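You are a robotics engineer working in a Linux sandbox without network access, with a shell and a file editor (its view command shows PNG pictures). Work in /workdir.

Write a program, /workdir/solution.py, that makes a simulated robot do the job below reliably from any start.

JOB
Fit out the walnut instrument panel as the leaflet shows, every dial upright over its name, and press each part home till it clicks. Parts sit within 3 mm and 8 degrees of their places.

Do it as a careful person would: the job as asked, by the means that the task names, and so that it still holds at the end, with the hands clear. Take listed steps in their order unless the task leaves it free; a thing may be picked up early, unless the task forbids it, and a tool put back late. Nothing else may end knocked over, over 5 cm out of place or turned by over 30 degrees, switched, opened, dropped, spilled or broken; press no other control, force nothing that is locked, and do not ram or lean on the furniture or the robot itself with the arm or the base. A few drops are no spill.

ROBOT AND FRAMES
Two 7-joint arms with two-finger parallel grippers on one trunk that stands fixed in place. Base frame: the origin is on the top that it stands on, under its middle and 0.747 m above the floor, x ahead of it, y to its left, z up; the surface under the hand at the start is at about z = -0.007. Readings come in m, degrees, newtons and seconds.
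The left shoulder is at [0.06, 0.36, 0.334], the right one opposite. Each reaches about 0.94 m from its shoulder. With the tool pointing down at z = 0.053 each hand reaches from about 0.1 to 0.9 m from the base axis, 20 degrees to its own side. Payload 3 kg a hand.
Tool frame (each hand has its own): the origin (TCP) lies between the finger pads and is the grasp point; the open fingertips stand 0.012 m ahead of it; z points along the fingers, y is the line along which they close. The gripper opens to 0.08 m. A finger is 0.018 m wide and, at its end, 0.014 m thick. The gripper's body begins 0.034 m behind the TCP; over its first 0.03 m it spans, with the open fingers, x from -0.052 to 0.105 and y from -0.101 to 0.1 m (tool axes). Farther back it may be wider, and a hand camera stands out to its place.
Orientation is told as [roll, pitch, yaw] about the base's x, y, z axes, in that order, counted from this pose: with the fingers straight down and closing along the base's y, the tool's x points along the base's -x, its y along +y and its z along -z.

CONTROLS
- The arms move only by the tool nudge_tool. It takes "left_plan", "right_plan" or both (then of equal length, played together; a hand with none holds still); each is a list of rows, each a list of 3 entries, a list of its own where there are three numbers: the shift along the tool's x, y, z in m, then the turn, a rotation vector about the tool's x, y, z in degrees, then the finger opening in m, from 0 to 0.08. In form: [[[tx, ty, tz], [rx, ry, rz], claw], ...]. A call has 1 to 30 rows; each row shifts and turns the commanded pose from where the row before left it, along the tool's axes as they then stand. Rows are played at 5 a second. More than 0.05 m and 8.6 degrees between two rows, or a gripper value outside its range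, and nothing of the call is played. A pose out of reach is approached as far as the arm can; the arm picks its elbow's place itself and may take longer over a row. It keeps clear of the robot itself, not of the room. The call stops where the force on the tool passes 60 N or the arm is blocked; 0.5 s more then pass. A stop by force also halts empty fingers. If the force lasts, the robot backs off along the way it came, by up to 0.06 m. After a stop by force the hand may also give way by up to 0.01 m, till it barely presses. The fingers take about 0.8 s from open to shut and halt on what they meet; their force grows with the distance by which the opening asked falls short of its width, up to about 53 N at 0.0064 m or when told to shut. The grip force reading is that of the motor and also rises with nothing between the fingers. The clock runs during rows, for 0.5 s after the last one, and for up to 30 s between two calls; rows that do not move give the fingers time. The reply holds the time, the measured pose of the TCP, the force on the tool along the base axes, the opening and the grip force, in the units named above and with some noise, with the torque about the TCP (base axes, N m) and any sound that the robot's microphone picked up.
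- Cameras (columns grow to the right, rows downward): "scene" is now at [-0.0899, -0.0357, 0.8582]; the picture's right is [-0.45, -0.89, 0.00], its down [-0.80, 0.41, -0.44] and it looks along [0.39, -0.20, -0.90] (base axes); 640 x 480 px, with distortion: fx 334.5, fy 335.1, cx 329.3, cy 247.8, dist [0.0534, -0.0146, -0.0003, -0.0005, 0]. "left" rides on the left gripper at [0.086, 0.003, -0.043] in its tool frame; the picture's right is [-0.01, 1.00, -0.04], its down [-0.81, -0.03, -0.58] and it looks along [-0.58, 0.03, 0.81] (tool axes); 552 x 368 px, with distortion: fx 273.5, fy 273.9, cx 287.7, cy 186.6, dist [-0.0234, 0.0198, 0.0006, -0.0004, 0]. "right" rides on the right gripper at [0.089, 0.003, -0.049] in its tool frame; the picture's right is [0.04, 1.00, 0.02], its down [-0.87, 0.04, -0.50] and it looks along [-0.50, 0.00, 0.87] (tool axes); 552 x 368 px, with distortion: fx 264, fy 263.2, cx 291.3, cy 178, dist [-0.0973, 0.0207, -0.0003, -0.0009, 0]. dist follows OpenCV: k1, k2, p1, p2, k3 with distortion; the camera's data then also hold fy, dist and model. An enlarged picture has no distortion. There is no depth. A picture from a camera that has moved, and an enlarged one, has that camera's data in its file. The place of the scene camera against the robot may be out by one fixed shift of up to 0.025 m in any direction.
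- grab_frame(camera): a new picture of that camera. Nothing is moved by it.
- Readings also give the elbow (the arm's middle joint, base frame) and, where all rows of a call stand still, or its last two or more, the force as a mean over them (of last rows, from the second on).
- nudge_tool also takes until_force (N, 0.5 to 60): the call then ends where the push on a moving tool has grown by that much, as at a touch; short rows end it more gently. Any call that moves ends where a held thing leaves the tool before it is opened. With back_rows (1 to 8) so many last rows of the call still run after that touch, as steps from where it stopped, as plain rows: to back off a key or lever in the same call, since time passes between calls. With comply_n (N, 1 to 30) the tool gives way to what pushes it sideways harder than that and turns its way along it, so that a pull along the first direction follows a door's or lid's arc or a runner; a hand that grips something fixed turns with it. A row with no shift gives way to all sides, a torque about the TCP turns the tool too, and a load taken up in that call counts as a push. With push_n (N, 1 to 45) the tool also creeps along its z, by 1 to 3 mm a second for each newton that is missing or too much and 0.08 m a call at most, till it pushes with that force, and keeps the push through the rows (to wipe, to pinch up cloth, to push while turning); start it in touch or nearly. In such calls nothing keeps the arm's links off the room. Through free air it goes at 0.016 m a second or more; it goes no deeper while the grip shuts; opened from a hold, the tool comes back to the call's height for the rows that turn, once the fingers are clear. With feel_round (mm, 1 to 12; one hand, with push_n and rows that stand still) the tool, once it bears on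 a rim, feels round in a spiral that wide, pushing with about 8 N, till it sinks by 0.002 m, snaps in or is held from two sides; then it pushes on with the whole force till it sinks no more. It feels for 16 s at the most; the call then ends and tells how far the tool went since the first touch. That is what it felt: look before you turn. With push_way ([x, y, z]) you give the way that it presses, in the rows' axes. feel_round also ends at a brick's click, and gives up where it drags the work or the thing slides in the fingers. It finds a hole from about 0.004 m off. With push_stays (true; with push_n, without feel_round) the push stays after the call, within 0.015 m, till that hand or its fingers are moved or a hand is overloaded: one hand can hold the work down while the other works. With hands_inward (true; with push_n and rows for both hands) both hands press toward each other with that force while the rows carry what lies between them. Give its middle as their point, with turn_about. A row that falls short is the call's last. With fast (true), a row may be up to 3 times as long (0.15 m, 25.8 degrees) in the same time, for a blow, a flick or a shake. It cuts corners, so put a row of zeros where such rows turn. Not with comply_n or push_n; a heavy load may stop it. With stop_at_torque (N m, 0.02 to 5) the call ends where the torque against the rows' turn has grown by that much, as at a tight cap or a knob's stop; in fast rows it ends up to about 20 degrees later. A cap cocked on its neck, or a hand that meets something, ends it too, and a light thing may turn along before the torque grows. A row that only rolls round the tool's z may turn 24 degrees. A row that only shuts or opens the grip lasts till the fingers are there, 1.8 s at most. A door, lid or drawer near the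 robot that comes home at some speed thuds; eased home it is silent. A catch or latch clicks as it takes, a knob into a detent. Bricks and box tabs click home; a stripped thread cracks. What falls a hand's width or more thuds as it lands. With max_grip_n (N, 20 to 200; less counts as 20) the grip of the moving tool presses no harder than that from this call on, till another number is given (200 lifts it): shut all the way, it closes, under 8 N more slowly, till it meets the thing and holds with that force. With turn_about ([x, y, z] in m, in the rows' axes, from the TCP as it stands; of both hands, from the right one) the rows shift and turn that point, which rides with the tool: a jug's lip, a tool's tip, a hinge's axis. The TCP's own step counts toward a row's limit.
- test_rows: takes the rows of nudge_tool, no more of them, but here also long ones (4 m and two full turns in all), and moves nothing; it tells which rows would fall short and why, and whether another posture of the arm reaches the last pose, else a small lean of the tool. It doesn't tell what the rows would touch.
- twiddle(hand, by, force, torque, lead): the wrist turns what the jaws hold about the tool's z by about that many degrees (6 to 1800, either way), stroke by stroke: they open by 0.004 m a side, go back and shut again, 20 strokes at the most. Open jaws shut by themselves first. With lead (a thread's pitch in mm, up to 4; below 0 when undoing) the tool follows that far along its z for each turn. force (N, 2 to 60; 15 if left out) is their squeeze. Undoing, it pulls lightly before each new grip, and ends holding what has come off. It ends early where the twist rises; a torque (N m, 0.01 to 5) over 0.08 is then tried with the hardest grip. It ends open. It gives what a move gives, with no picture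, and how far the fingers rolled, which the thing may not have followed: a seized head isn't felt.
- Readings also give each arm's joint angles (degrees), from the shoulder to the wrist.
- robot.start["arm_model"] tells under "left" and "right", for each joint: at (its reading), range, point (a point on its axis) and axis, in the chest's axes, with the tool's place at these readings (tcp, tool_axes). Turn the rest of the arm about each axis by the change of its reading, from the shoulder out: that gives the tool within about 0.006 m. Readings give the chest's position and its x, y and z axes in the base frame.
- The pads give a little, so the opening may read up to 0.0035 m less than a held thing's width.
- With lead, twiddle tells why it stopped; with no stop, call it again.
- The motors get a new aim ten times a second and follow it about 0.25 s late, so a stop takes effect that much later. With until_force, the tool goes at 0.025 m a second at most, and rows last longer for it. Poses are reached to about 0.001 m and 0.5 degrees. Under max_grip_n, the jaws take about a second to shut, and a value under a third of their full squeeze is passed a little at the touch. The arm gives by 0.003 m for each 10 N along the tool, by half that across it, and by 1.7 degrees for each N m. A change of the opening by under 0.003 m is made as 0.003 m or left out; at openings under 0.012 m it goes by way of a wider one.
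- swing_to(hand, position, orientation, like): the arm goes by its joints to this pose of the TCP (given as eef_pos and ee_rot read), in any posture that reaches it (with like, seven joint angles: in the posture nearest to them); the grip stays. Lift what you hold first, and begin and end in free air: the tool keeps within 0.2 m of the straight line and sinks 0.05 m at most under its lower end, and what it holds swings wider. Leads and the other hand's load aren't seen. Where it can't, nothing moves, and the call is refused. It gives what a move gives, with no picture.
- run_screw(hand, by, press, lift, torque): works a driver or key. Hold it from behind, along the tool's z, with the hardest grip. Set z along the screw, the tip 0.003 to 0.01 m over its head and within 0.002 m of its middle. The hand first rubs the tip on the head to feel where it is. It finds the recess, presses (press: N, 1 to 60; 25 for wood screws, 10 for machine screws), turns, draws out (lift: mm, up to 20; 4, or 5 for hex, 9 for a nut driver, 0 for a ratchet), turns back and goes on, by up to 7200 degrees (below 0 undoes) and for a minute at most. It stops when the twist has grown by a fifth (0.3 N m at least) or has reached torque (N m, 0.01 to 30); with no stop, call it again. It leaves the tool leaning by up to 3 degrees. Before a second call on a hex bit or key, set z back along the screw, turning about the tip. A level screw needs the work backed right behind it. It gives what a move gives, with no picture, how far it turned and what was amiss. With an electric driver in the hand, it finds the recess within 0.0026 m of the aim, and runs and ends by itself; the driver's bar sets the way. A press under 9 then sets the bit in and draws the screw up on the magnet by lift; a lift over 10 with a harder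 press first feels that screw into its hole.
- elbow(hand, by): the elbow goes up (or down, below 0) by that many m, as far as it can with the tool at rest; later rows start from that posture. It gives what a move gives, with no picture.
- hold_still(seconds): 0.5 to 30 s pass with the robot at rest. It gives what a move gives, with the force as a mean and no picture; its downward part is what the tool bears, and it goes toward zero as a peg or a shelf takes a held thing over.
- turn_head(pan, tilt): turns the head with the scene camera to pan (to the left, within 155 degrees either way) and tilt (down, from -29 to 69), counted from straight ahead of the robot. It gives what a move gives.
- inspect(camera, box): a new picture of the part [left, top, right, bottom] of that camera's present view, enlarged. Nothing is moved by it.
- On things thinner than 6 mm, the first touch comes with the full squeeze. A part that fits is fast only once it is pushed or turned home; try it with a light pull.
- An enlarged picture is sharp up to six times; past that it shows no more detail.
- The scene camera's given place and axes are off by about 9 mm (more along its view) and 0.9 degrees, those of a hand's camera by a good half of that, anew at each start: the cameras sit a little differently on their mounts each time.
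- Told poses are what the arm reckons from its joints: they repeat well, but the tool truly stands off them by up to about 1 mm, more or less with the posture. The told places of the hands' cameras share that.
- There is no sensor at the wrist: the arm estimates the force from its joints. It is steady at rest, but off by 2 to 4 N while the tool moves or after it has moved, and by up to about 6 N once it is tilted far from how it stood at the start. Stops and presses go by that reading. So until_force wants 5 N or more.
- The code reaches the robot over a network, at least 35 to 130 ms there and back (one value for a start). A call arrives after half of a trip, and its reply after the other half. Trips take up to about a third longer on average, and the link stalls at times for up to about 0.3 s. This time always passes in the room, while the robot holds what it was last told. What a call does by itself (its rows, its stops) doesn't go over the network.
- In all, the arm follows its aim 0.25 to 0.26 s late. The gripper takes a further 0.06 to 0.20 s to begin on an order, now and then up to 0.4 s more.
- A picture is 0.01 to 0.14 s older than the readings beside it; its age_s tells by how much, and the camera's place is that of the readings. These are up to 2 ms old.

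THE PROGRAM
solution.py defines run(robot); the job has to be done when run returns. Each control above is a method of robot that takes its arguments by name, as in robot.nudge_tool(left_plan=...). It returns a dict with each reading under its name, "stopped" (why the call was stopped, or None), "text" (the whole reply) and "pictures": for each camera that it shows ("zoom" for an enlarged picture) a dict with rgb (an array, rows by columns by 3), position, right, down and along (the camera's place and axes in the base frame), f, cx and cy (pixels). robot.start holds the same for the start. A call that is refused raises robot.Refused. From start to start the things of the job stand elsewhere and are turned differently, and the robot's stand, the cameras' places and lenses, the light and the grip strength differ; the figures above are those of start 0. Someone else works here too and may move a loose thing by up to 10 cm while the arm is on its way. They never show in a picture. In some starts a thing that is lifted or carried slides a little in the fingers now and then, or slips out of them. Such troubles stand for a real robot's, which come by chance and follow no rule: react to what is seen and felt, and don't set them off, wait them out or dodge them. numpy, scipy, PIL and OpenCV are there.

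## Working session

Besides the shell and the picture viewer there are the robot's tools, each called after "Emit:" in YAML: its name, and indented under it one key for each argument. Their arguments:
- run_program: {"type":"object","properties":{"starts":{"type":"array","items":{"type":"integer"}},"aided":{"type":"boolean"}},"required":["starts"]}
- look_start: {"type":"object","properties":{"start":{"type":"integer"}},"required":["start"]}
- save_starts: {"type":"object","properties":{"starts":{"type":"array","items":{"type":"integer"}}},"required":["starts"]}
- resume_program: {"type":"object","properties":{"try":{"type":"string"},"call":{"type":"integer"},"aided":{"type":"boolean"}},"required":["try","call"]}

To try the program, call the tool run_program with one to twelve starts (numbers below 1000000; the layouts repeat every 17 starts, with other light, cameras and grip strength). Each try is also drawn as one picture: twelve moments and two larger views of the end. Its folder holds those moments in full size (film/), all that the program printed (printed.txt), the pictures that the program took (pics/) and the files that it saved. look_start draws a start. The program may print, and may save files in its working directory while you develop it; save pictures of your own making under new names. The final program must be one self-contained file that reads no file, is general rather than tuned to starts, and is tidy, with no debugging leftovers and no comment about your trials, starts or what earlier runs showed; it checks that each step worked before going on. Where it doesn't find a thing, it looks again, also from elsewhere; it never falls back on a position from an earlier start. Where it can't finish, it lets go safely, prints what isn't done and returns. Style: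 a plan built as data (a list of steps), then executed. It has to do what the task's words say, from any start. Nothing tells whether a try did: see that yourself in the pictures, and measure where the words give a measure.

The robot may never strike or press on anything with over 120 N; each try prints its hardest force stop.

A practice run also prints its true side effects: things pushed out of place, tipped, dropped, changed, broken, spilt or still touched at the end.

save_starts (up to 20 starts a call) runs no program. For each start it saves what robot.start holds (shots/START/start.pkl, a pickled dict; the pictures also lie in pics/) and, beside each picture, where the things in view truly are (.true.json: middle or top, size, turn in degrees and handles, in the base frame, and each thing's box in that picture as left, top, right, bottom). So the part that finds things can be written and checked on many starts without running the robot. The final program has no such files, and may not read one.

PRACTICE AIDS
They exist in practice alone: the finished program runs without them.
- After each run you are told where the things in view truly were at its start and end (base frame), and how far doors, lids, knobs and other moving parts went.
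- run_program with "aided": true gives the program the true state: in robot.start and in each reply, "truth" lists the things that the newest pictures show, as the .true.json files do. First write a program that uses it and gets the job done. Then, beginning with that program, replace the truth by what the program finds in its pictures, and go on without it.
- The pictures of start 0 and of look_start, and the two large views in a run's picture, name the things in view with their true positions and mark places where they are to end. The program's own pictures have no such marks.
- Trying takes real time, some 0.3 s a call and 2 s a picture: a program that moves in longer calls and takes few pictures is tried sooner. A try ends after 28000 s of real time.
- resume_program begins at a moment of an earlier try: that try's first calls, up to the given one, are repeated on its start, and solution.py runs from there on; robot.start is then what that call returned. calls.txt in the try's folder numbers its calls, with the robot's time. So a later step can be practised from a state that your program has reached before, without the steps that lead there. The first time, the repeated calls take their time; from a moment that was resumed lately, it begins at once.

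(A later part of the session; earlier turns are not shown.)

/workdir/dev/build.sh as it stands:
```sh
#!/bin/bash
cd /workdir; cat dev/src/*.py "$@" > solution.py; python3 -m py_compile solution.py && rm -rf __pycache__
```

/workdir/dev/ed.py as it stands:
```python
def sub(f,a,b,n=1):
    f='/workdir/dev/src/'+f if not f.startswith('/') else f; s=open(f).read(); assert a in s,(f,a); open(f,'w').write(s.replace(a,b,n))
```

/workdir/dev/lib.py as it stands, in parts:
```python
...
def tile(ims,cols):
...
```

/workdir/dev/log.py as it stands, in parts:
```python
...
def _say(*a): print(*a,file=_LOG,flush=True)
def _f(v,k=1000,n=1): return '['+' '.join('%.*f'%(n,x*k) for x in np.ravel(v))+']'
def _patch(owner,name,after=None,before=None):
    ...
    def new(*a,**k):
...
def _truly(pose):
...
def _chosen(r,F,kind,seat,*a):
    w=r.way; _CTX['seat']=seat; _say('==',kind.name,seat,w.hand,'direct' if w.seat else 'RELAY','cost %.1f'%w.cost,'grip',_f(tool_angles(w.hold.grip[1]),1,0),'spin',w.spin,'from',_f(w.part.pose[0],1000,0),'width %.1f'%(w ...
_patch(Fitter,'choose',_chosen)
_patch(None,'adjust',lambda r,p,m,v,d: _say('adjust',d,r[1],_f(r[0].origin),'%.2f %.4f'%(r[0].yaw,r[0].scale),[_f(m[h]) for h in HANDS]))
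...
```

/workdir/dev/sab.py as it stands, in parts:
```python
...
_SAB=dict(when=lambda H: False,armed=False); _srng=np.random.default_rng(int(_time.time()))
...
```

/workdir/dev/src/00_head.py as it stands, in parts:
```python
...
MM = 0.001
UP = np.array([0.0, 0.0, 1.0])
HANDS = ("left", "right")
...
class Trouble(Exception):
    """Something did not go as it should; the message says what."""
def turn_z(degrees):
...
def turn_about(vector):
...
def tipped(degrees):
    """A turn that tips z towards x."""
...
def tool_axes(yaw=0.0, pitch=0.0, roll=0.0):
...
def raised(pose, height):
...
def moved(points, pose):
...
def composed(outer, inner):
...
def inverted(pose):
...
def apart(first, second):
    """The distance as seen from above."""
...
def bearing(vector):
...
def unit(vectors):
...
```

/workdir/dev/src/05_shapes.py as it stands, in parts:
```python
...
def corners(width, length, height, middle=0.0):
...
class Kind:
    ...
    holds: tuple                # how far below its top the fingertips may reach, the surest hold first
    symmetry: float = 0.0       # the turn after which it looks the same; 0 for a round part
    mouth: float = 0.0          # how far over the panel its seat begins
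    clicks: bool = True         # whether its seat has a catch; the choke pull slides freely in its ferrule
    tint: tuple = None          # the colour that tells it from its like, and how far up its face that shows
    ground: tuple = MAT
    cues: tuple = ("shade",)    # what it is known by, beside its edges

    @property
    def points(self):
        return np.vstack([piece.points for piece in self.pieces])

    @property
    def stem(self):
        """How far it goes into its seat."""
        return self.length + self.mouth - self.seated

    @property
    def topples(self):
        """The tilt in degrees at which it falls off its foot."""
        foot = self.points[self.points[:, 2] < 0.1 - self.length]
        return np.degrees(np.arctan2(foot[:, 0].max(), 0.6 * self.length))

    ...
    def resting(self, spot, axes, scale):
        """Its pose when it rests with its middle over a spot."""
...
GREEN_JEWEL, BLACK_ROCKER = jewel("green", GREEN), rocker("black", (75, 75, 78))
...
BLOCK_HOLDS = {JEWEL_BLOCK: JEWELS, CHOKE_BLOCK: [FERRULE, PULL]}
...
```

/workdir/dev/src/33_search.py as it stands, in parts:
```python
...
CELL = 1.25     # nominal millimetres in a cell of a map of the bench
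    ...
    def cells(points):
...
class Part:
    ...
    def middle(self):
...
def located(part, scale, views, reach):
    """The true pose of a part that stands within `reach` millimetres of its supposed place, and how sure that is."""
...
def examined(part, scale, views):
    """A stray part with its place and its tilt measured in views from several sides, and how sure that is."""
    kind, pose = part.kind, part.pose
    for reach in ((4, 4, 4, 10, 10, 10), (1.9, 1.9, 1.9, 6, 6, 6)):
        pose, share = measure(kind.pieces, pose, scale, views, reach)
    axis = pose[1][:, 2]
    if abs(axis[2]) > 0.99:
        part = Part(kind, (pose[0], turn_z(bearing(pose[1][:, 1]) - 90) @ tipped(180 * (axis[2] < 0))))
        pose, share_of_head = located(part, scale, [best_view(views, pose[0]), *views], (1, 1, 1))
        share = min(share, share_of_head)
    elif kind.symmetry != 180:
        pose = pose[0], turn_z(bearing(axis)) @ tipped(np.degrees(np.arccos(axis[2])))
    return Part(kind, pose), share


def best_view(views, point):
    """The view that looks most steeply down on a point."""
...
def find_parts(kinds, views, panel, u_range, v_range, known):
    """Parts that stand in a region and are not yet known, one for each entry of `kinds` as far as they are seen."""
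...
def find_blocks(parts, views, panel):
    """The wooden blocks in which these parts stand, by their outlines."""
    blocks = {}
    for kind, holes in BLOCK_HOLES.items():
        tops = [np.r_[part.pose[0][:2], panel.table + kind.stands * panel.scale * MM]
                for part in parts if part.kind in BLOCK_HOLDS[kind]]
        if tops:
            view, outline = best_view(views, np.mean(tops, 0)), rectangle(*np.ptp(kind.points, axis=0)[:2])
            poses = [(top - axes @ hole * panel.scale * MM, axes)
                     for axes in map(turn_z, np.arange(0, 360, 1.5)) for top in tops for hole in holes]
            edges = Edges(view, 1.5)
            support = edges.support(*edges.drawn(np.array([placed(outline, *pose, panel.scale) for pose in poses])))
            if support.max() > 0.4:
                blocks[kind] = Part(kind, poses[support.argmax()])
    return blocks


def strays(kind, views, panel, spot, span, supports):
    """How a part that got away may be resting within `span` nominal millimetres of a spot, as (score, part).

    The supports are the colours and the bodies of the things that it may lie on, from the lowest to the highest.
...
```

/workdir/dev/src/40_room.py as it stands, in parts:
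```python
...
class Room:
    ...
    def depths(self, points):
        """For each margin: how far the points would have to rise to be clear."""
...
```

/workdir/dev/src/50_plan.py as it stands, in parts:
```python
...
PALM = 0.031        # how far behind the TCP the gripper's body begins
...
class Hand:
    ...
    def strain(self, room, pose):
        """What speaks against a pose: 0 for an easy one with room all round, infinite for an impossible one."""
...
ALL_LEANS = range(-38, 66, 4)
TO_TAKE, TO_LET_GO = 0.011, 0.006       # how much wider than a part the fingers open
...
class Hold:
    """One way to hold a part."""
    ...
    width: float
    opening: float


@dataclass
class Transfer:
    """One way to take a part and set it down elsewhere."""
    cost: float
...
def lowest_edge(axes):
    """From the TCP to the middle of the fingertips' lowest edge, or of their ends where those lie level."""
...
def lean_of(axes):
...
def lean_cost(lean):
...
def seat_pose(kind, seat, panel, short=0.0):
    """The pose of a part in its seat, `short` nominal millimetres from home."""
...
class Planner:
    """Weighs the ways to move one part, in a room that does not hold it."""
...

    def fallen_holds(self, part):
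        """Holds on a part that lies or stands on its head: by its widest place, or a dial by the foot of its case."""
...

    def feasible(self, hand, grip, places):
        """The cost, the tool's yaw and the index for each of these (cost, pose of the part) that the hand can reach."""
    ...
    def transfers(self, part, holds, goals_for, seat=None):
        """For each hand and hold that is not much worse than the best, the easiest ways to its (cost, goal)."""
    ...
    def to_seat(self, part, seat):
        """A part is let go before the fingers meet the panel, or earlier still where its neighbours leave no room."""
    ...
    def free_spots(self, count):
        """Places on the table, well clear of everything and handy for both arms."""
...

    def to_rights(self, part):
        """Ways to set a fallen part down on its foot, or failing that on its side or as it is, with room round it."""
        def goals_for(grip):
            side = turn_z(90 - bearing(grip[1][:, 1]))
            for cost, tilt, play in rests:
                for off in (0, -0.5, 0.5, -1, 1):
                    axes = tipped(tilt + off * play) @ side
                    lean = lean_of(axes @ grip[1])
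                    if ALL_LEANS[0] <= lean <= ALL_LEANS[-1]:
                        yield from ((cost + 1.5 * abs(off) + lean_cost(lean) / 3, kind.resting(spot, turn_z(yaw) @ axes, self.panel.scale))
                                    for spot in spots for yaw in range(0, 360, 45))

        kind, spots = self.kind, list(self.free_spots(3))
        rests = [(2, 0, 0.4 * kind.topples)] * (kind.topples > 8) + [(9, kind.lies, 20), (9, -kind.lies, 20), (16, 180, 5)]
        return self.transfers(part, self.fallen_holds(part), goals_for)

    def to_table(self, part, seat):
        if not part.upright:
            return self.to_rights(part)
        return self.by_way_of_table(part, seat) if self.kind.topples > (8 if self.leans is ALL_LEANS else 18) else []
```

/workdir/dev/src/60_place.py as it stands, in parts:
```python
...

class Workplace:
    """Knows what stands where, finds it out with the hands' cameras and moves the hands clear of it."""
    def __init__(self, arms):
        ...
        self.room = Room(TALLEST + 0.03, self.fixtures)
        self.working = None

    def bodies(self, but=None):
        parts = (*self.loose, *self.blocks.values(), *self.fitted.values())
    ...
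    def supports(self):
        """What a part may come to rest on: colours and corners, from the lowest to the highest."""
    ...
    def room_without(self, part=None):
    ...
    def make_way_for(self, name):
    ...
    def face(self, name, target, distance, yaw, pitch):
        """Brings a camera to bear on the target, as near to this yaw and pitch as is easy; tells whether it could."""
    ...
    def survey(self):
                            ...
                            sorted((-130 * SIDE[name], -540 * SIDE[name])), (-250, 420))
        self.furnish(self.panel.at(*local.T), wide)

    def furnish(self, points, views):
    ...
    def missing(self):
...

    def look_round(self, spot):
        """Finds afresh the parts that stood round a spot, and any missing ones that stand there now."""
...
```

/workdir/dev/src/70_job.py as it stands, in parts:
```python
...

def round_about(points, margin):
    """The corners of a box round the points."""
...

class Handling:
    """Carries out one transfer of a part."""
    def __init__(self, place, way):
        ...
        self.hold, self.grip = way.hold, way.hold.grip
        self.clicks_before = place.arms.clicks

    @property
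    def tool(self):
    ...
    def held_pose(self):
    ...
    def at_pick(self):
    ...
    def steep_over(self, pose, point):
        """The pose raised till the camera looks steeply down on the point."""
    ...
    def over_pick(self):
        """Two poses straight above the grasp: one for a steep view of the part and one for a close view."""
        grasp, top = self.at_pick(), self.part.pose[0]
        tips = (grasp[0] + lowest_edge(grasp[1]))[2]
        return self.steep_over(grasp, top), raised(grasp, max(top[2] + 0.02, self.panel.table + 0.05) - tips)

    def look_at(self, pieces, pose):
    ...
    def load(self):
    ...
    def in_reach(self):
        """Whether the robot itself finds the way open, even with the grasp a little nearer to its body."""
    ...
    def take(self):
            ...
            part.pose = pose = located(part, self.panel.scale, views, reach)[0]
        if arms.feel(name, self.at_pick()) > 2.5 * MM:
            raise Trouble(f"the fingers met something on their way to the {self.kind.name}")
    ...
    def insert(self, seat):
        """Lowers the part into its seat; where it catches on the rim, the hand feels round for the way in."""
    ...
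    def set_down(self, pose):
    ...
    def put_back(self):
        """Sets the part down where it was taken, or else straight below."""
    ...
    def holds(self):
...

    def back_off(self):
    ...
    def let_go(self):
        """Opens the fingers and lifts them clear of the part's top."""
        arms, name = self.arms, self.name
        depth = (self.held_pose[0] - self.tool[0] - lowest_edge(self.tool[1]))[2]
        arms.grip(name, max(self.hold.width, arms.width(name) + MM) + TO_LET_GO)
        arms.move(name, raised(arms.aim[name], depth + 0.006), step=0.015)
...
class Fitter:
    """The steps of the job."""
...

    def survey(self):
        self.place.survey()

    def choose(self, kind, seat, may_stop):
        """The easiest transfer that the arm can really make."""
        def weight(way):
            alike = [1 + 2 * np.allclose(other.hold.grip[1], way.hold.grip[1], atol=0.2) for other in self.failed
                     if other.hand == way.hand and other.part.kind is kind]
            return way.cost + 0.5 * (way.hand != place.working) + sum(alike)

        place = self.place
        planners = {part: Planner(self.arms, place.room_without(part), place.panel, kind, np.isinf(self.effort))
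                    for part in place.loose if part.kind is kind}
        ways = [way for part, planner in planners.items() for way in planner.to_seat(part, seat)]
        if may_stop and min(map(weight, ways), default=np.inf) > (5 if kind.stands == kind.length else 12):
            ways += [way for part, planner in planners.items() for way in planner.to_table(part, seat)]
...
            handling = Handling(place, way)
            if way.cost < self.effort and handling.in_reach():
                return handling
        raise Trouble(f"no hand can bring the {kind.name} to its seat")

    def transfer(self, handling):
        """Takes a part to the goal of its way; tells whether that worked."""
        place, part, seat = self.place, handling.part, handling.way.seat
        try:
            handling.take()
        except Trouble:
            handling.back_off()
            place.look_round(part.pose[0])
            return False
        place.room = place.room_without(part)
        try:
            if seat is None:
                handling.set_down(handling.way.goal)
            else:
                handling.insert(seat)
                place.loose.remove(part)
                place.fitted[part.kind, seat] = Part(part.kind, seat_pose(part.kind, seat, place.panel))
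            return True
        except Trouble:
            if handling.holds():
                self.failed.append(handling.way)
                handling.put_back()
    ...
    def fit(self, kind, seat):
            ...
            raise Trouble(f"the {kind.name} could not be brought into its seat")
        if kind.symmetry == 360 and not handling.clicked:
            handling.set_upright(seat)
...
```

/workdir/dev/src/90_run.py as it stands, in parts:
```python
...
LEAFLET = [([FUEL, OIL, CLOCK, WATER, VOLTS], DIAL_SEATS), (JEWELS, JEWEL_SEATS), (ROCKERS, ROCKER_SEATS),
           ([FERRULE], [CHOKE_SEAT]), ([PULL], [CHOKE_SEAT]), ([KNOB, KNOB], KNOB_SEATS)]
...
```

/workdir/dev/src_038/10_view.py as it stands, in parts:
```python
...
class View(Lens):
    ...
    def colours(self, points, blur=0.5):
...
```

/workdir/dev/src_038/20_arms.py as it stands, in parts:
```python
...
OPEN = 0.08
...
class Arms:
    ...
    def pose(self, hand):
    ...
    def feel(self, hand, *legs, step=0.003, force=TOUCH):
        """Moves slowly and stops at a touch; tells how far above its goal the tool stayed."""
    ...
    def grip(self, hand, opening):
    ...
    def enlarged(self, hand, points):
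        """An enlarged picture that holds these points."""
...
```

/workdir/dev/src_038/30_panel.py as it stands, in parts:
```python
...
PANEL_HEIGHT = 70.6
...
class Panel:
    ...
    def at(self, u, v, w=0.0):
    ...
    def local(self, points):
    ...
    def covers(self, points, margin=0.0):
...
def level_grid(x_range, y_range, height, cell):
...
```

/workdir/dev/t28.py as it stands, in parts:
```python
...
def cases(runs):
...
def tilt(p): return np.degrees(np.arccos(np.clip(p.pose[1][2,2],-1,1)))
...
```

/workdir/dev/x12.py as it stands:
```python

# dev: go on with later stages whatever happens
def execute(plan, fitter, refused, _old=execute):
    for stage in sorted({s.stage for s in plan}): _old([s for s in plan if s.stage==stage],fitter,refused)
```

```bash
cd /workdir && python3 - <<'E'
exec(open('dev/ed.py').read())
sub('33_search.py','''        pose, share_of_head = located(part, scale, [best_view(views, pose[0]), *views], (1, 1, 1))
        share = min(share, share_of_head)
''','''        pose, share = located(part, scale, [best_view(views, pose[0]), *views], (1, 1, 1))
''')
sub('33_search.py','def strays(','''def sameness(part, scale, views, earlier):
    """How much the place of a part looks as it did in earlier views, from 0 to 1."""
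    body = part.body(scale)
    low, high = body.min(0) - 0.004, body.max(0) + 0.004
    grid = level_grid((low[0], high[0]), (low[1], high[1]), body[:, 2].min(), CELL * MM)
    now, then = (cv2.GaussianBlur(np.log(best_view(some, part.middle).colours(grid) + 25), (0, 0), 1.5) for some in (views, earlier))
    return max(float(unit((now - now.mean((0, 1))).ravel()) @ unit((then - then.mean((0, 1))).ravel())), 0)


def strays(''')
s=open('dev/src/70_job.py').read()
a=s.index('def round_about'); b=s.index('class Handling'); ra=s[a:b]; s=s[:a]+s[b:]
s=s.replace('''        grasp, top = self.at_pick(), self.part.pose[0]
        tips = (grasp[0] + lowest_edge(grasp[1]))[2]
        return self.steep_over(grasp, top), raised(grasp, max(top[2] + 0.02, self.panel.table + 0.05) - tips)
''','''        grasp, top = self.at_pick(), self.part.body(self.panel.scale)[:, 2].max()
        tips = (grasp[0] + lowest_edge(grasp[1]))[2]
        return (self.steep_over(grasp, np.r_[self.part.middle[:2], top]),
                raised(grasp, max(top + 0.02, self.panel.table + 0.05) - tips))
''')
s=s.replace('''        depth = (self.held_pose[0] - self.tool[0] - lowest_edge(self.tool[1]))[2]
''','''        depth = (self.load()[0] @ self.tool[1][2]).max() - lowest_edge(self.tool[1])[2]
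''')
a=s.index('    def choose('); b=s.index('        if kind.symmetry == 360 and not handling.clicked')
s=s[:a]+'''    def choose(self, kind, seat, may_stop):
        """The easiest transfer that the arm can really make. A part that has fallen goes first."""
        def weight(way):
            alike = [1 + 2 * np.allclose(other.hold.grip[1], way.hold.grip[1], atol=0.2) for other in self.failed
                     if other.hand == way.hand and other.part.kind is kind]
            return way.cost + 0.5 * (way.hand != place.working) + sum(alike)

        place = self.place
        parts = [part for part in place.loose if part.kind is kind]
        fallen = [part for part in parts if not part.upright or place.panel.covers(part.middle)]
        for group, effort in ((fallen, np.inf), ([part for part in parts if part not in fallen], self.effort)):
            planners = {part: Planner(self.arms, place.room_without(part), place.panel, kind, np.isinf(effort)) for part in group}
            ways = [way for part, planner in planners.items() for way in planner.to_seat(part, seat)]
            if may_stop and min(map(weight, ways), default=np.inf) > (5 if kind.stands == kind.length else 12):
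                ways += [way for part, planner in planners.items() for way in planner.to_table(part, seat)]
            for way in sorted(ways, key=weight)[:60]:
                handling = Handling(place, way)
                if way.cost < effort and handling.in_reach():
                    return handling
        raise Trouble(f"no hand can bring the {kind.name} to its seat" if parts else f"the {kind.name} cannot be found")

    def transfer(self, handling):
        """Takes a part to the goal of its way; tells whether that worked. A part in doubt is looked for afresh."""
        place, part, seat = self.place, handling.part, handling.way.seat
        try:
            handling.take()
        except Trouble:
            if handling.tried:
                self.failed.append(handling.way)
            handling.back_off()
            place.lose(part, part.middle)
            return False
        place.room = place.room_without(part)
        stood, arrived = part.upright, False
        try:
            if seat:
                handling.insert(seat)
            else:
                handling.set_down(handling.way.goal)
            arrived = True
        except Trouble:
            if handling.holds():
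                self.failed.append(handling.way)
                handling.put_back()
        dropped = not handling.holds()
        handling.let_go()
        if arrived and seat:
            place.note_fitted(part, seat)
        elif dropped:
            place.lose(part, handling.tool[0])
        elif stood:
            place.room = place.room_without()
        else:
            place.check_on(part)
        return arrived

    def fit(self, kind, seat):
        stops = 0
        for _ in range(9):
            self.place.search(kind)
            handling = self.choose(kind, seat, stops < 5)
            if self.transfer(handling):
                if handling.way.seat:
                    break
                stops += 1
        else:
            raise Trouble(f"the {kind.name} could not be brought into its seat")
'''+s[b:]
s=s.replace('''        self.clicks_before = place.arms.clicks
''','''        self.clicks_before = place.arms.clicks
        self.tried = False      # whether the fingers have gone for the part
''')
s=s.replace('''        if arms.feel(name, self.at_pick()) > 2.5 * MM:''','''        self.tried = True
        if arms.feel(name, self.at_pick()) > 2.5 * MM:''')
s=s.replace('''    def survey(self):
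        self.place.survey()''','''    def survey(self):
        self.place.make_way_for(None)
        self.place = Workplace(self.arms)
        self.place.survey()''')
open('dev/src/70_job.py','w').write(s)

s=open('dev/src/60_place.py').read()
s=s.replace('class Workplace:',ra+'class Workplace:')
s=s.replace('''        self.working = None

    def bodies''','''        self.working = None         # the hand that is not parked
        self.first_views = []       # the bench before anything was moved
        self.leads = []             # spots near which missing parts may be, the likeliest first

    def bodies''')
s=s.replace('''        self.furnish(self.panel.at(*local.T), wide)
''','''        self.leads = self.quarters(self.panel.origin)
        for kind in self.missing():
            self.search(kind)
        self.furnish(self.panel.at(*local.T), wide)
        self.first_views = holes + near + wide
''')
a=s.index('    def look_round(')
s=s[:a]+'''    def quarters(self, spot):
        """Spots that cover the whole bench, the nearest first."""
        return sorted((self.panel.at(u, v) for u in (-340, 0, 340) for v in (-100, 230)), key=lambda other: apart(other, spot))

    def note_fitted(self, part, seat):
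        self.loose.remove(part)
        self.fitted[part.kind, seat] = Part(part.kind, seat_pose(part.kind, seat, self.panel))
        self.room = self.room_without()

    def lose(self, part, spot):
        """Gives a part up as missing, last seen at this spot."""
        self.loose.remove(part)
        self.leads = [spot, *self.quarters(spot)]

    def check_on(self, part):
        """Sees how a part has come to rest that was set down on edge."""
        self.room = self.room_without()
        self.lose(part, part.middle)
        self.examine(part)

    def search(self, kind):
        """Follows the leads till no part of this kind is missing."""
        while self.leads and kind in self.missing():
            self.look_round(self.leads.pop(0))

    def handiest(self, spot, reach):
        return min(HANDS, key=lambda name: abs(apart(spot, self.arms.limb[name].shoulder) - reach) - 0.03 * (name == self.working))

    def taken(self, spot):
        return any(apart(spot, part.middle) < (part.kind.radius + 2) * MM for part in (*self.loose, *self.fitted.values()))

    def look_round(self, spot):
        """Checks the parts that stand round a spot, and finds any missing ones that have come to rest there."""
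        arms, panel, name = self.arms, self.panel, self.handiest(spot, 0.35)
        u, v, _ = panel.local(spot)
        views = [arms.enlarged(name, panel.at(*(corners(300, 300, -40) + [u + du, v + dv, 0]).T))
                 for du, dv, _ in corners(110, 110, 0)
                 if self.face(name, panel.at(u + du, v + dv) * [1, 1, 0] + 0.54 * UP, 0, panel.yaw + 90, 22)]
        if not views:
            return
        near = [part for part in self.loose if part.upright and apart(part.middle, spot) < 0.12 and not panel.covers(part.middle)]
        self.loose = [part for part in self.loose if part not in near]
        seen = find_parts(self.missing(), views, panel, (u - 220, u + 220), (v - 220, v + 220), self.loose)
        self.loose += [old for old in near if any(new.kind is old.kind and apart(old.middle, new.middle) < 4 * MM for new in seen)]
        for kind in self.missing():
            looked_at = []
            for guess in itertools.chain([part for part in seen + near if part.kind is kind], self.suspects(kind, views, spot)):
                if not self.taken(guess.middle) and all(apart(guess.middle, other) > 0.018 for other in looked_at):
                    looked_at.append(guess.middle)
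                    if self.examine(guess) or len(looked_at) == 4:
                        break
        self.blocks.update(find_blocks([part for part in seen if self.taken(part.middle)], views, panel))
        self.room = self.room_without()

    def suspects(self, kind, views, spot):
        """How a missing part may be resting in these views; what looked the same at first is less likely to be it."""
        panel, ranked = self.panel, []
        for score, part in strays(kind, views, panel, spot, 220, self.supports()):
            if score > 0.35 and self.room.depths(part.middle[None])[0] < 0.05:
                ranked.append((score * (1 - 0.5 * sameness(part, panel.scale, views, self.first_views or views)), part))
        yield from (part for score, part in sorted(ranked, key=lambda stray: -stray[0]) if score > 0.28)

    def examine(self, guess):
        """Looks from several sides at a supposed part and notes how it truly rests; tells whether it is there."""
        arms, panel, kind, spot = self.arms, self.panel, guess.kind, guess.middle
        name = self.handiest(spot, 0.5)
        views = [arms.enlarged(name, round_about(spot[None], kind.length / 2 * MM + 0.02))
                 for turn, pitch in ((-60, -8), (0, 22), (0, 48), (60, -8))
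                 if self.face(name, spot, 0.22, bearing(spot - arms.limb[name].shoulder) + turn, pitch)]
        if len(views) < 2:
            return False
        guesses = [stray for stray in strays(kind, views, panel, spot, 80, self.supports()) if apart(stray[1].middle, spot) < 0.025]
        results = [(score, *examined(part, panel.scale, views)) for score, part in [(0.55, guess), *guesses[:9]]]
        score, part, share = max(results, key=lambda result: result[0] + result[2])
        if share < 0.42 or score + share < 1.08 or self.taken(part.middle):
            return False
        self.loose.append(part)
        self.room = self.room_without()
        return True


'''
open('dev/src/60_place.py','w').write(s)
sub('33_search.py','''                for part in parts if part.kind in BLOCK_HOLDS[kind]]''','''                for part in parts if part.kind in BLOCK_HOLDS[kind]
                and abs(panel.local(part.pose[0])[2] + PANEL_HEIGHT - part.kind.stands) < 4]''')
sub('60_place.py','''find_blocks([part for part in seen if self.taken(part.middle)], views, panel)''','''find_blocks([part for part in self.loose if apart(part.middle, spot) < 0.15], views, panel)''')
s=open('dev/log.py').read()
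s+='''def _tilt(p): return np.degrees(np.arccos(np.clip(p[1][2,2],-1,1)))
_X=open('examined.pkl','wb'); _EX=[]
_patch(None,'examined',lambda r,p,s,views: _EX.append((r,views)))
def _examine(r,W,g):
    best=sorted(_EX,key=lambda e:-e[0][1])
    _say('   note: examine',g.kind.name,_f(g.middle,1000,0),'%.0f ->'%_tilt(g.pose),'FOUND %.0f'%_tilt(W.loose[-1].pose) if r else 'no',' '.join('%.2f/%.0f'%(e[0][1],_tilt(e[0][0].pose)) for e in best[:4]),_truly((g.middle,g.pose[1])))
    if _EX: pickle.dump(dict(kind=g.kind.name,guess=g.pose,views=[v.__dict__ for v in _EX[0][1]],found=W.loose[-1].pose if r else None),_X); _X.flush()
_patch(Workplace,'examine',_examine,lambda W,g:(_CTX.pop('kind',0),_EX.clear()))
'''
s=s.replace("'width %.1f'%(w.hold.width*1000))","'width %.1f'%(w.hold.width*1000))\n    if not w.part.upright: _say('   note: tilt %.0f -> %.0f, lean %.0f -> %.0f'%(_tilt(w.part.pose),_tilt(w.goal),lean_of(w.part.pose[1]@w.hold.grip[1]),lean_of(w.goal[1]@w.hold.grip[1])),'to',_f(w.goal[0],1000,0))")
open('dev/log.py','w').write(s)
E
cat > dev/x14.py <<'E'

# closed-loop recovery test: each step's first lift may be dropped
_SEEN=set()
def _when(H):
    key=(H.kind.name,_CTX['seat']); new=key not in _SEEN; _SEEN.add(key)
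    return new and _srng.random()<_ODDS.get(H.kind.name.split()[-1],0.5)
_ODDS=dict(gauge=0.7,clock=0.7,jewel=0.35,rocker=0.4,knob=0.6,ferrule=0.5,pull=0.6)
_SAB['when']=_when; _SAB['late']=14
_old_print=print
def print(*a,**k):
    if 'file' in k or 'Put off' not in a[0]: _old_print(*a,**k)
E
cat > dev/t30.py <<'E'
# offline: plan for the recorded fallen parts
import sys; _b=sys.argv[1:]; sys.argv=['']
exec(open('/workdir/dev/t28.py').read())
Handling.in_reach=lambda s:True
for run,x,W,kind,t in cases(_b):
    V=[mk(v) for v in x['near']]; c=np.array(t['centre'])
    if t['tilt']<5: continue
    W.room=W.room_without(); W.first_views=[mk(v) for v in load(f'runs/{run}/survey.pkl')['views']]; t0=time.time()
    S=[p for p in W.suspects(kind,[mk(v) for v in x['far']],x['spot']) if not W.taken(p.middle)]
    print(kind.name,t['tilt'],'suspects',len(S),[int(apart(p.middle,c)*1000) for p in S[:8]],'%.0fs'%(time.time()-t0),end=' ')
    Q=[(s,*examined(p,W.panel.scale,V)) for s,p in [(s,p) for s,p in strays(kind,V,W.panel,c,70,W.supports()) if apart(p.middle,c)<0.02][:9]]
    if not Q: print(); continue
    part=max(Q,key=lambda r:r[0]+r[2])[1]; W.loose=[p for p in W.loose if p.kind is not kind]+[part]
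    F=Fitter(W.arms.robot); F.arms,F.place=W.arms,W; seat=[s for ks,ss in LEAFLET for k,s in zip(ks,ss) if k is kind][0]
    for n in range(4):
        t0=time.time()
        try: w=F.choose(kind,seat,True).way
        except Trouble as e: print('NONE',end=''); break
        print('| %s c%.1f tilt %.0f->%.0f lean %.0f->%.0f %s %.0fs'%(w.hand[0],w.cost,tilt(part),tilt(Part(kind,w.goal)),lean_of(part.pose[1]@w.hold.grip[1]),lean_of(w.goal[1]@w.hold.grip[1]),'SEAT' if w.seat else '',time.time()-t0),end=' ')
        if w.seat: break
        T=tilt(Part(kind,w.goal)); ax=w.goal[1][:,2]; T2=0 if T<30 else kind.lies if T<130 else 180
        axes=turn_about(unit(np.cross(UP,ax))*np.radians(T2-T))@w.goal[1]
        part.pose=kind.resting(np.r_[Part(kind,w.goal).middle[:2],W.panel.table],axes,W.panel.scale)
    print(flush=True)
E
(python3 dev/t30.py 038_start27) > /tmp/a.txt 2>&1 & (python3 dev/t30.py 039_start28) > /tmp/b.txt 2>&1; wait; cat /tmp/a.txt /tmp/b.txt
```

```text
clock 83 suspects 8 [6, 1, 3, 5, 10, 0, 1, 9] 4s Traceback (most recent call last):
  File "/workdir/dev/t30.py", line 17, in <module>
    try: w=F.choose(kind,seat,True).way
           ~~~~~~~~^^^^^^^^^^^^^^^^
  File "/workdir/dev/src/70_job.py", line 216, in choose
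    ways += [way for part, planner in planners.items() for way in planner.to_table(part, seat)]
                                                                  ~~~~~~~~~~~~~~~~^^^^^^^^^^^^
  File "/workdir/dev/src/50_plan.py", line 254, in to_table
    return self.to_rights(part)
           ~~~~~~~~~~~~~~^^^^^^
  File "/workdir/dev/src/50_plan.py", line 249, in to_rights
    rests = [(2, 0, 0.4 * kind.topples)] * (kind.topples > 8) + [(9, kind.lies, 20), (9, -kind.lies, 20), (16, 180, 5)]
            ~~~~~~~~~~~~~~~~~~~~~~~~~~~~~^~~~~~~~~~~~~~~~~~~~
TypeError: can't multiply sequence by non-int of type 'numpy.bool'
oil gauge 180 suspects 19 [2, 114, 4, 3, 114, 2, 3, 1] 8s Traceback (most recent call last):
  File "/workdir/dev/t30.py", line 17, in <module>
    try: w=F.choose(kind,seat,True).way
           ~~~~~~~~^^^^^^^^^^^^^^^^
  File "/workdir/dev/src/70_job.py", line 216, in choose
    ways += [way for part, planner in planners.items() for way in planner.to_table(part, seat)]
                                                                  ~~~~~~~~~~~~~~~~^^^^^^^^^^^^
  File "/workdir/dev/src/50_plan.py", line 254, in to_table
    return self.to_rights(part)
           ~~~~~~~~~~~~~~^^^^^^
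  File "/workdir/dev/src/50_plan.py", line 249, in to_rights
    rests = [(2, 0, 0.4 * kind.topples)] * (kind.topples > 8) + [(9, kind.lies, 20), (9, -kind.lies, 20), (16, 180, 5)]
            ~~~~~~~~~~~~~~~~~~~~~~~~~~~~~^~~~~~~~~~~~~~~~~~~~
TypeError: can't multiply sequence by non-int of type 'numpy.bool'
```

```bash
cd /workdir && python3 - <<'E'
exec(open('dev/ed.py').read())
sub('05_shapes.py','return np.degrees(np.arctan2(foot[:, 0].max(), 0.6 * self.length))','return float(np.degrees(np.arctan2(foot[:, 0].max(), 0.6 * self.length)))')
s=open('dev/src/05_shapes.py').read().replace('    @property\n','    @functools.cached_property\n'); open('dev/src/05_shapes.py','w').write(s)
E
(python3 dev/t30.py 038_start27) > /tmp/a.txt 2>&1 & (python3 dev/t30.py 039_start28) > /tmp/b.txt 2>&1; wait; cat /tmp/a.txt /tmp/b.txt
```

```text
clock 83 suspects 8 [6, 1, 3, 5, 10, 0, 1, 9] 4s | r c7.5 tilt 83->0 lean -21->62  1s | r c1.5 tilt 0->0 lean 6->6 SEAT 2s 
blue jewel 79 suspects 24 [1, 8, 9, 149, 8, 5, 104, 14] 3s | l c9.9 tilt 81->80 lean -1->-2  3s | l c9.6 tilt 80->80 lean 2->2  6s | l c9.6 tilt 80->80 lean 2->2  6s | l c9.6 tilt 80->80 lean 2->2  6s 
yellow jewel 84 suspects 21 [0, 11, 4, 54, 6, 15, 13, 191] 5s | l c9.9 tilt 84->80 lean 2->6  2s | l c6.5 tilt 80->0 lean -22->58  4s | l c0.9 tilt 0->0 lean 10->10 SEAT 2s 
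black rocker 81 suspects 24 [162, 109, 162, 131, 121, 130, 126, 200] 11s 
choke pull 77 suspects 14 [1, 3, 20, 83, 34, 29, 21, 33] 5s NONE
oil gauge 180 suspects 19 [2, 114, 4, 3, 114, 2, 3, 1] 7s | r c15.5 tilt 180->105 lean -14->61  2s | r c8.8 tilt 85->16 lean 35->-34  3s | l c0.5 tilt 0->0 lean 2->2 SEAT 1s 
red jewel 79 suspects 19 [11, 1, 21, 20, 3, 8, 18, 15] 5s | r c13.6 tilt 81->80 lean 29->30  0s | r c5.9 tilt 80->2 lean 50->-28  4s | l c0.2 tilt 0->0 lean 2->2 SEAT 2s 
yellow jewel 79 suspects 20 [2, 58, 8, 69, 21, 1, 20, 126] 5s NONE
red rocker 81 suspects 29 [1, 0, 306, 229, 201, 224, 4, 198] 8s NONE
choke ferrule 180 suspects 19 [286, 1, 1, 285, 286, 162, 146, 281] 5s NONE
```

```bash
cd /workdir && cat > dev/t31.py <<'E'
import sys; _b=sys.argv[1:]; sys.argv=['']
exec(open('/workdir/dev/t28.py').read())
exec('def why'+open('/workdir/dev/t26.py').read().split('def why')[1].split('H=Hand')[0])
ims=[]; P_=load('v/fallenposes.pkl') if os.path.exists('v/fallenposes.pkl') else {}
for run,x,W,kind,t in cases(_b):
    V=[mk(v) for v in x['near']]; c=np.array(t['centre'])
    if t['tilt']<5 or kind is BLACK_ROCKER: continue
    if (run,kind.name) not in P_:
        Q=[(s,*examined(p,W.panel.scale,V)) for s,p in [(s,p) for s,p in strays(kind,V,W.panel,c,70,W.supports()) if apart(p.middle,c)<0.02][:9]]
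        P_[run,kind.name]=max(Q,key=lambda r:r[0]+r[2])[1].pose
    part=Part(kind,P_[run,kind.name]); room=W.room_without(); P=W.panel
    g=level_grid((c[0]-.15,c[0]+.15),(c[1]-.15,c[1]+.15),P.table,MM)
    h=(room.layers[0][room.cells(g.reshape(-1,3))].reshape(g.shape[:2])-P.table)
    hm=cv2.applyColorMap(np.clip(h*1600,0,255).astype(np.uint8),cv2.COLORMAP_TURBO)[...,::-1].copy()
    for p in part.body(P.scale): i,j=((p-g[0,0])[:2]/MM).astype(int); hm[i,j]=255
    hm=hm[::-1,::-1].copy(); cv2.putText(hm,'%s %d holds %d'%(kind.name,t['tilt'],len(Planner(W.arms,room,P,kind,True).fallen_holds(part))),(3,14),0,.5,(255,255,255)); ims.append(hm)
pickle.dump(P_,open('v/fallenposes.pkl','wb')); put('a',tile(ims,3))
E
python3 dev/t31.py 038_start27 039_start28
```

```text
(no output)
```

View /workdir/v/a.png

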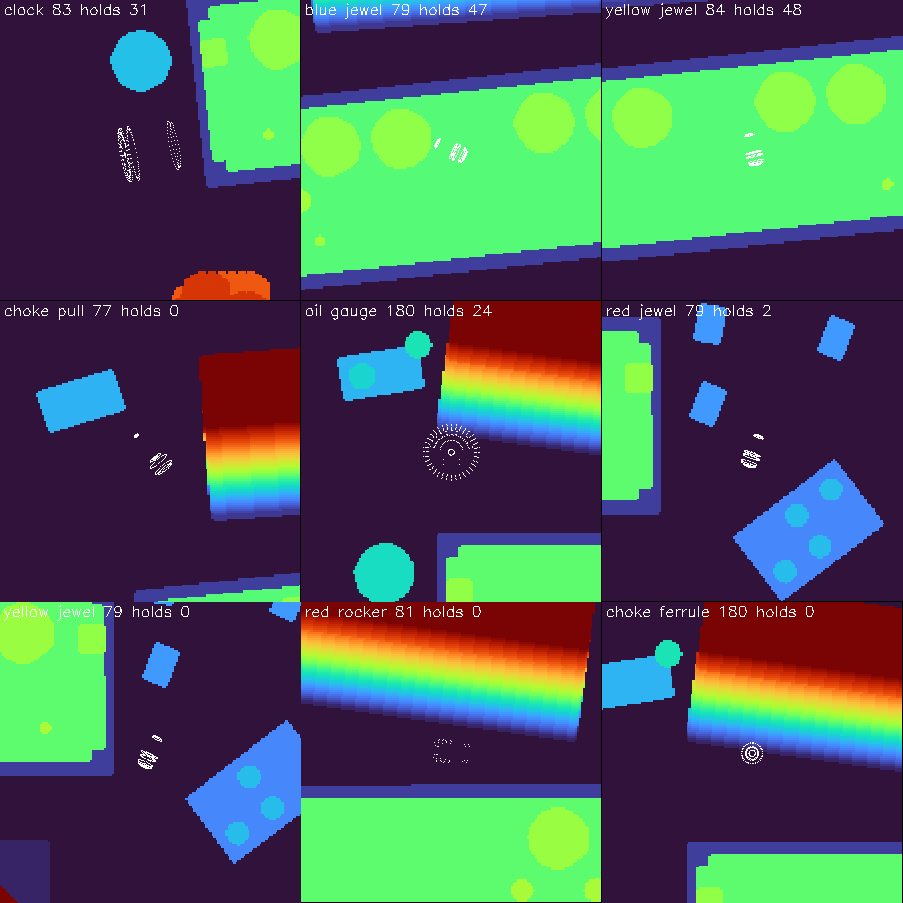

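```bash
cd /workdir && python3 - <<'E'
exec(open('dev/ed.py').read())
sub('50_plan.py','''    opening: float


@dataclass
class Transfer''','''    opening: float
    rough: bool = False  # whether the part may turn as the fingers close


@dataclass
class Transfer''')
s=open('dev/src/50_plan.py').read()
a=s.index('    def fallen_holds'); b=s.index('    def feasible')
s=s[:a]+'''    def low_grip(self, hand, part, point, axes):
        """The grip that has a point of the part between the pads, with the hand clear of the ground; None if there is none."""
        tool = raised((point, axes), max(self.room.depths(moved(hand.points, (point, axes)))[0] + 1.2 * MM, 0))
        on_pads = (np.abs(moved(point, inverted(tool))) < np.array([6.5, 2, 9.5]) * MM).all()
        under_palm = moved(part.body(self.panel.scale), inverted(tool))[:, 2].min() > -PALM
        return composed(inverted(part.pose), tool) if on_pads and under_palm else None

    def fallen_holds(self, part):
        """Holds across a part that lies or stands on its head: by its widest place or by its foot."""
        kind, best = self.kind, {}
        widest = kind.points[kind.points[:, 1] > kind.points[:, 1].max() - 0.1]
        places = [(0, widest[:, 2].mean()), (2, 3.5 - kind.length)]
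        turns = range(0, 360, 90 if kind.symmetry == 180 else 15)
        for (extra, level), lean, turn, name in itertools.product(places, range(-178, 180, 4), turns, HANDS):
            point, axes = composed(part.pose, (level * self.scale * UP, tool_axes(turn, lean)))
            if abs(axes[2, 1]) < 0.16 and ALL_LEANS[0] <= lean_of(axes) <= ALL_LEANS[-1]:
                hand = self.hand(name, min(self.width(turn) + TO_TAKE, OPEN))
                grip = self.low_grip(hand, part, point, axes)
                cost = hand.strain(self.room, composed(part.pose, grip)) if grip else np.inf
                if cost < best.get((level, lean, name), [np.inf])[0]:
                    width = self.width(turn, kind.points[kind.points[:, 2] < level + 14])
                    best[level, lean, name] = cost, Hold(extra + lean_cost(lean_of(axes)) / 3, grip, np.zeros(1), width, hand.opening)
        return [hold for _, hold in best.values()]

    def rough_holds(self, part):
        """Holds round the middle of a fallen part from any side, to get it out of a corner."""
        for yaw, lean in itertools.product(range(0, 360, 10), (0, 10, 20, 30, 40, -10, -20)):
            axes = tool_axes(yaw + bearing(part.pose[1][:, 2]), lean)
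            width = round(2 * np.abs((part.body(self.panel.scale) - part.middle) @ axes[:, 1]).max(), 3)
            grip = self.low_grip(self.hand(HANDS[0], width + TO_LET_GO), part, part.middle, axes)
            if grip and width + TO_LET_GO <= OPEN:
                yield Hold(1 + 3 * abs(np.sin(np.radians(2 * yaw))) + lean_cost(lean), grip, np.zeros(1), width, width + TO_LET_GO, True)

'''+s[b:]
a=s.index('    def to_rights'); b=s.index('    def to_table')
s=s[:a]+'''    def to_rights(self, part):
        """Ways to set a fallen part down on its foot, or failing that on its side or as it is, with room round it."""
        @functools.cache
        def onward(spot, heading):
            """How hard it is to take the part at a flat angle once it lies there."""
            point = spot + turn_z(heading)[:, 0] * kind.length / 3 * self.scale + max(kind.radius * self.scale, 0.018) * UP
            return min(10, *(self.hand(name, OPEN / 2).strain(self.room, (point, tool_axes(heading + turn, lean)))
                             for name in HANDS for turn, lean in ((0, 50), (180, -22))))

        def all_round(cost, axes):
            for spot, yaw in itertools.product(spots, range(0, 360, 30)):
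                pose = kind.resting(spot, turn_z(yaw) @ axes, self.panel.scale)
                yield cost + (onward(tuple(spot), round(bearing(pose[1][:, 2]))) if abs(axes[2, 2]) < 0.7 else 0), pose

        def goals_for(grip):
            for (cost, tilt, play), off in itertools.product(rests, (0, -0.5, 0.5, -1, 1)):
                axes = tipped(tilt + off * play) @ turn_z(90 - bearing(grip[1][:, 1]))
                if ALL_LEANS[0] <= lean_of(axes @ grip[1]) <= ALL_LEANS[-1]:
                    yield from all_round(cost + 1.5 * abs(off) + lean_cost(lean_of(axes @ grip[1])) / 3, axes)

        kind, spots = self.kind, list(self.free_spots(4))
        rests = [(2, 0, 0.4 * kind.topples)] * (kind.topples > 8) + [(20, kind.lies, 20), (20, -kind.lies, 20)]
        return (self.transfers(part, self.fallen_holds(part), goals_for)
                or self.transfers(part, self.rough_holds(part), lambda grip: all_round(30, part.pose[1])))

'''+s[b:]
open('dev/src/50_plan.py','w').write(s)
sub('70_job.py','''        return abs(self.arms.width(self.name) + 1.4 * MM - self.hold.width) < 2.5 * MM''','''        width = self.arms.width(self.name) + 1.4 * MM
        return width > 4 * MM if self.hold.rough else abs(width - self.hold.width) < 2.5 * MM''')
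E
(python3 dev/t30.py 038_start27) > /tmp/a.txt 2>&1 & (python3 dev/t30.py 039_start28) > /tmp/b.txt 2>&1; wait; cat /tmp/a.txt /tmp/b.txt | sed 's/suspects.*\] [0-9]*s//'
```

```text
clock 83  | r c7.5 tilt 83->0 lean -21->62  2s | r c1.5 tilt 0->0 lean 6->6 SEAT 2s 
blue jewel 79  | l c13.2 tilt 81->5 lean 51->-25  3s | l c0.4 tilt 0->0 lean 2->2 SEAT 2s 
yellow jewel 84  | l c21.0 tilt 84->80 lean 2->6  2s | r c5.7 tilt 80->2 lean 50->-28  4s | l c0.2 tilt 0->0 lean 2->2 SEAT 2s 
black rocker 81  
choke pull 77  | l c37.3 tilt 79->79 lean -0->-0  0s | r c2.7 tilt 78->0 lean 52->-26 SEAT 2s 
oil gauge 180  | r c28.6 tilt 180->105 lean 42->-33  1s | r c5.7 tilt 85->16 lean -19->50  1s | r c1.1 tilt 0->0 lean -2->-2 SEAT 1s 
red jewel 79  | r c24.6 tilt 81->80 lean 17->18  1s | r c5.3 tilt 80->2 lean 50->-28  3s | l c0.2 tilt 0->0 lean 2->2 SEAT 1s 
yellow jewel 79  | r c35.0 tilt 80->80 lean 30->30  1s | r c5.7 tilt 80->0 lean -22->58  4s | r c1.8 tilt 0->0 lean 22->22 SEAT 3s 
red rocker 81  NONE
choke ferrule 180  NONE
```

```bash
cd /workdir
dev/build.sh dev/log.py dev/x12.py dev/sab.py dev/x14.py; python3 -m pyflakes solution.py 2>&1 | head
```

```text
python3.13: No module named pyflakes
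```

Emit:
run_program:
  starts: [29]
  aided: true

```text
start 29: the program ran to its end; ended at 7791 s after 3400 calls; force stops 1, the hardest at 60 N; side effects: none; picture: runs/040_start29/film.png
truly, at the start (base frame, m): cream choke pull middle [0.392, 0.41, 0.03], turned -53.0 degrees; fuel gauge middle [0.245, 0.402, 0.018], turned -61.0 degrees; oil gauge middle [0.484, 0.327, 0.022], turned -111.0 degrees; dash clock middle [0.257, 0.306, 0.026], turned -90.0 degrees; water gauge middle [0.498, 0.405, 0.02], turned -106.0 degrees; volt gauge middle [0.383, 0.304, 0.024], turned -65.0 degrees; green warning jewel middle [0.284, -0.409, 0.023], turned 162.0 degrees; red warning jewel middle [0.282, -0.313, 0.023], turned 134.0 degrees; blue warning jewel middle [0.283, -0.361, 0.023], turned 105.0 degrees; yellow warning jewel middle [0.24, -0.362, 0.023], turned 65.0 degrees; orange warning jewel middle [0.24, -0.314, 0.023], turned -121.0 degrees; green warning jewel middle [0.241, -0.41, 0.023], turned 174.0 degrees; black dash rocker middle [0.381, -0.293, 0.014], turned -65.0 degrees; red dash rocker middle [0.438, -0.38, 0.014], turned -70.0 degrees; black dash rocker middle [0.343, -0.403, 0.014], turned -73.0 degrees; black dash rocker middle [0.568, -0.245, 0.014], turned -90.0 degrees
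truly, at the end (base frame, m): cream choke pull middle [0.27, 0.01, 0.061], turned 149.0 degrees; fuel gauge middle [0.369, 0.176, 0.06], turned -87.0 degrees; oil gauge middle [0.373, 0.095, 0.056], turned -88.0 degrees; dash clock middle [0.507, -0.52, 0.026], turned -91.0 degrees; water gauge middle [0.379, -0.067, 0.058], turned -87.0 degrees; volt gauge middle [0.383, -0.148, 0.054], turned -88.0 degrees; green warning jewel middle [0.31, 0.214, 0.068], turned 133.0 degrees; red warning jewel middle [0.313, 0.133, 0.068], turned 13.0 degrees; blue warning jewel middle [0.317, 0.052, 0.068], turned 107.0 degrees; yellow warning jewel middle [0.32, -0.029, 0.068], turned 20.0 degrees; orange warning jewel middle [0.266, -0.274, 0.005], turned 1.0 degrees; green warning jewel middle [0.327, -0.191, 0.068], turned 156.0 degrees; black dash rocker middle [0.365, -0.296, 0.014], turned -29.0 degrees; red dash rocker middle [0.268, 0.07, 0.067], turned 92.0 degrees; black dash rocker middle [0.265, 0.131, 0.067], turned -88.0 degrees; black dash rocker middle [0.512, -0.479, 0.014], turned -93.0 degrees
Not done: fit the clock in seat 3 of its row.
Not done: fit the orange jewel in seat 5 of its row.
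Not done: fit the black rocker in seat 3 of its row.
Not done: fit the black rocker in seat 4 of its row.
Not done: fit the choke ferrule in seat 1 of its row.
```

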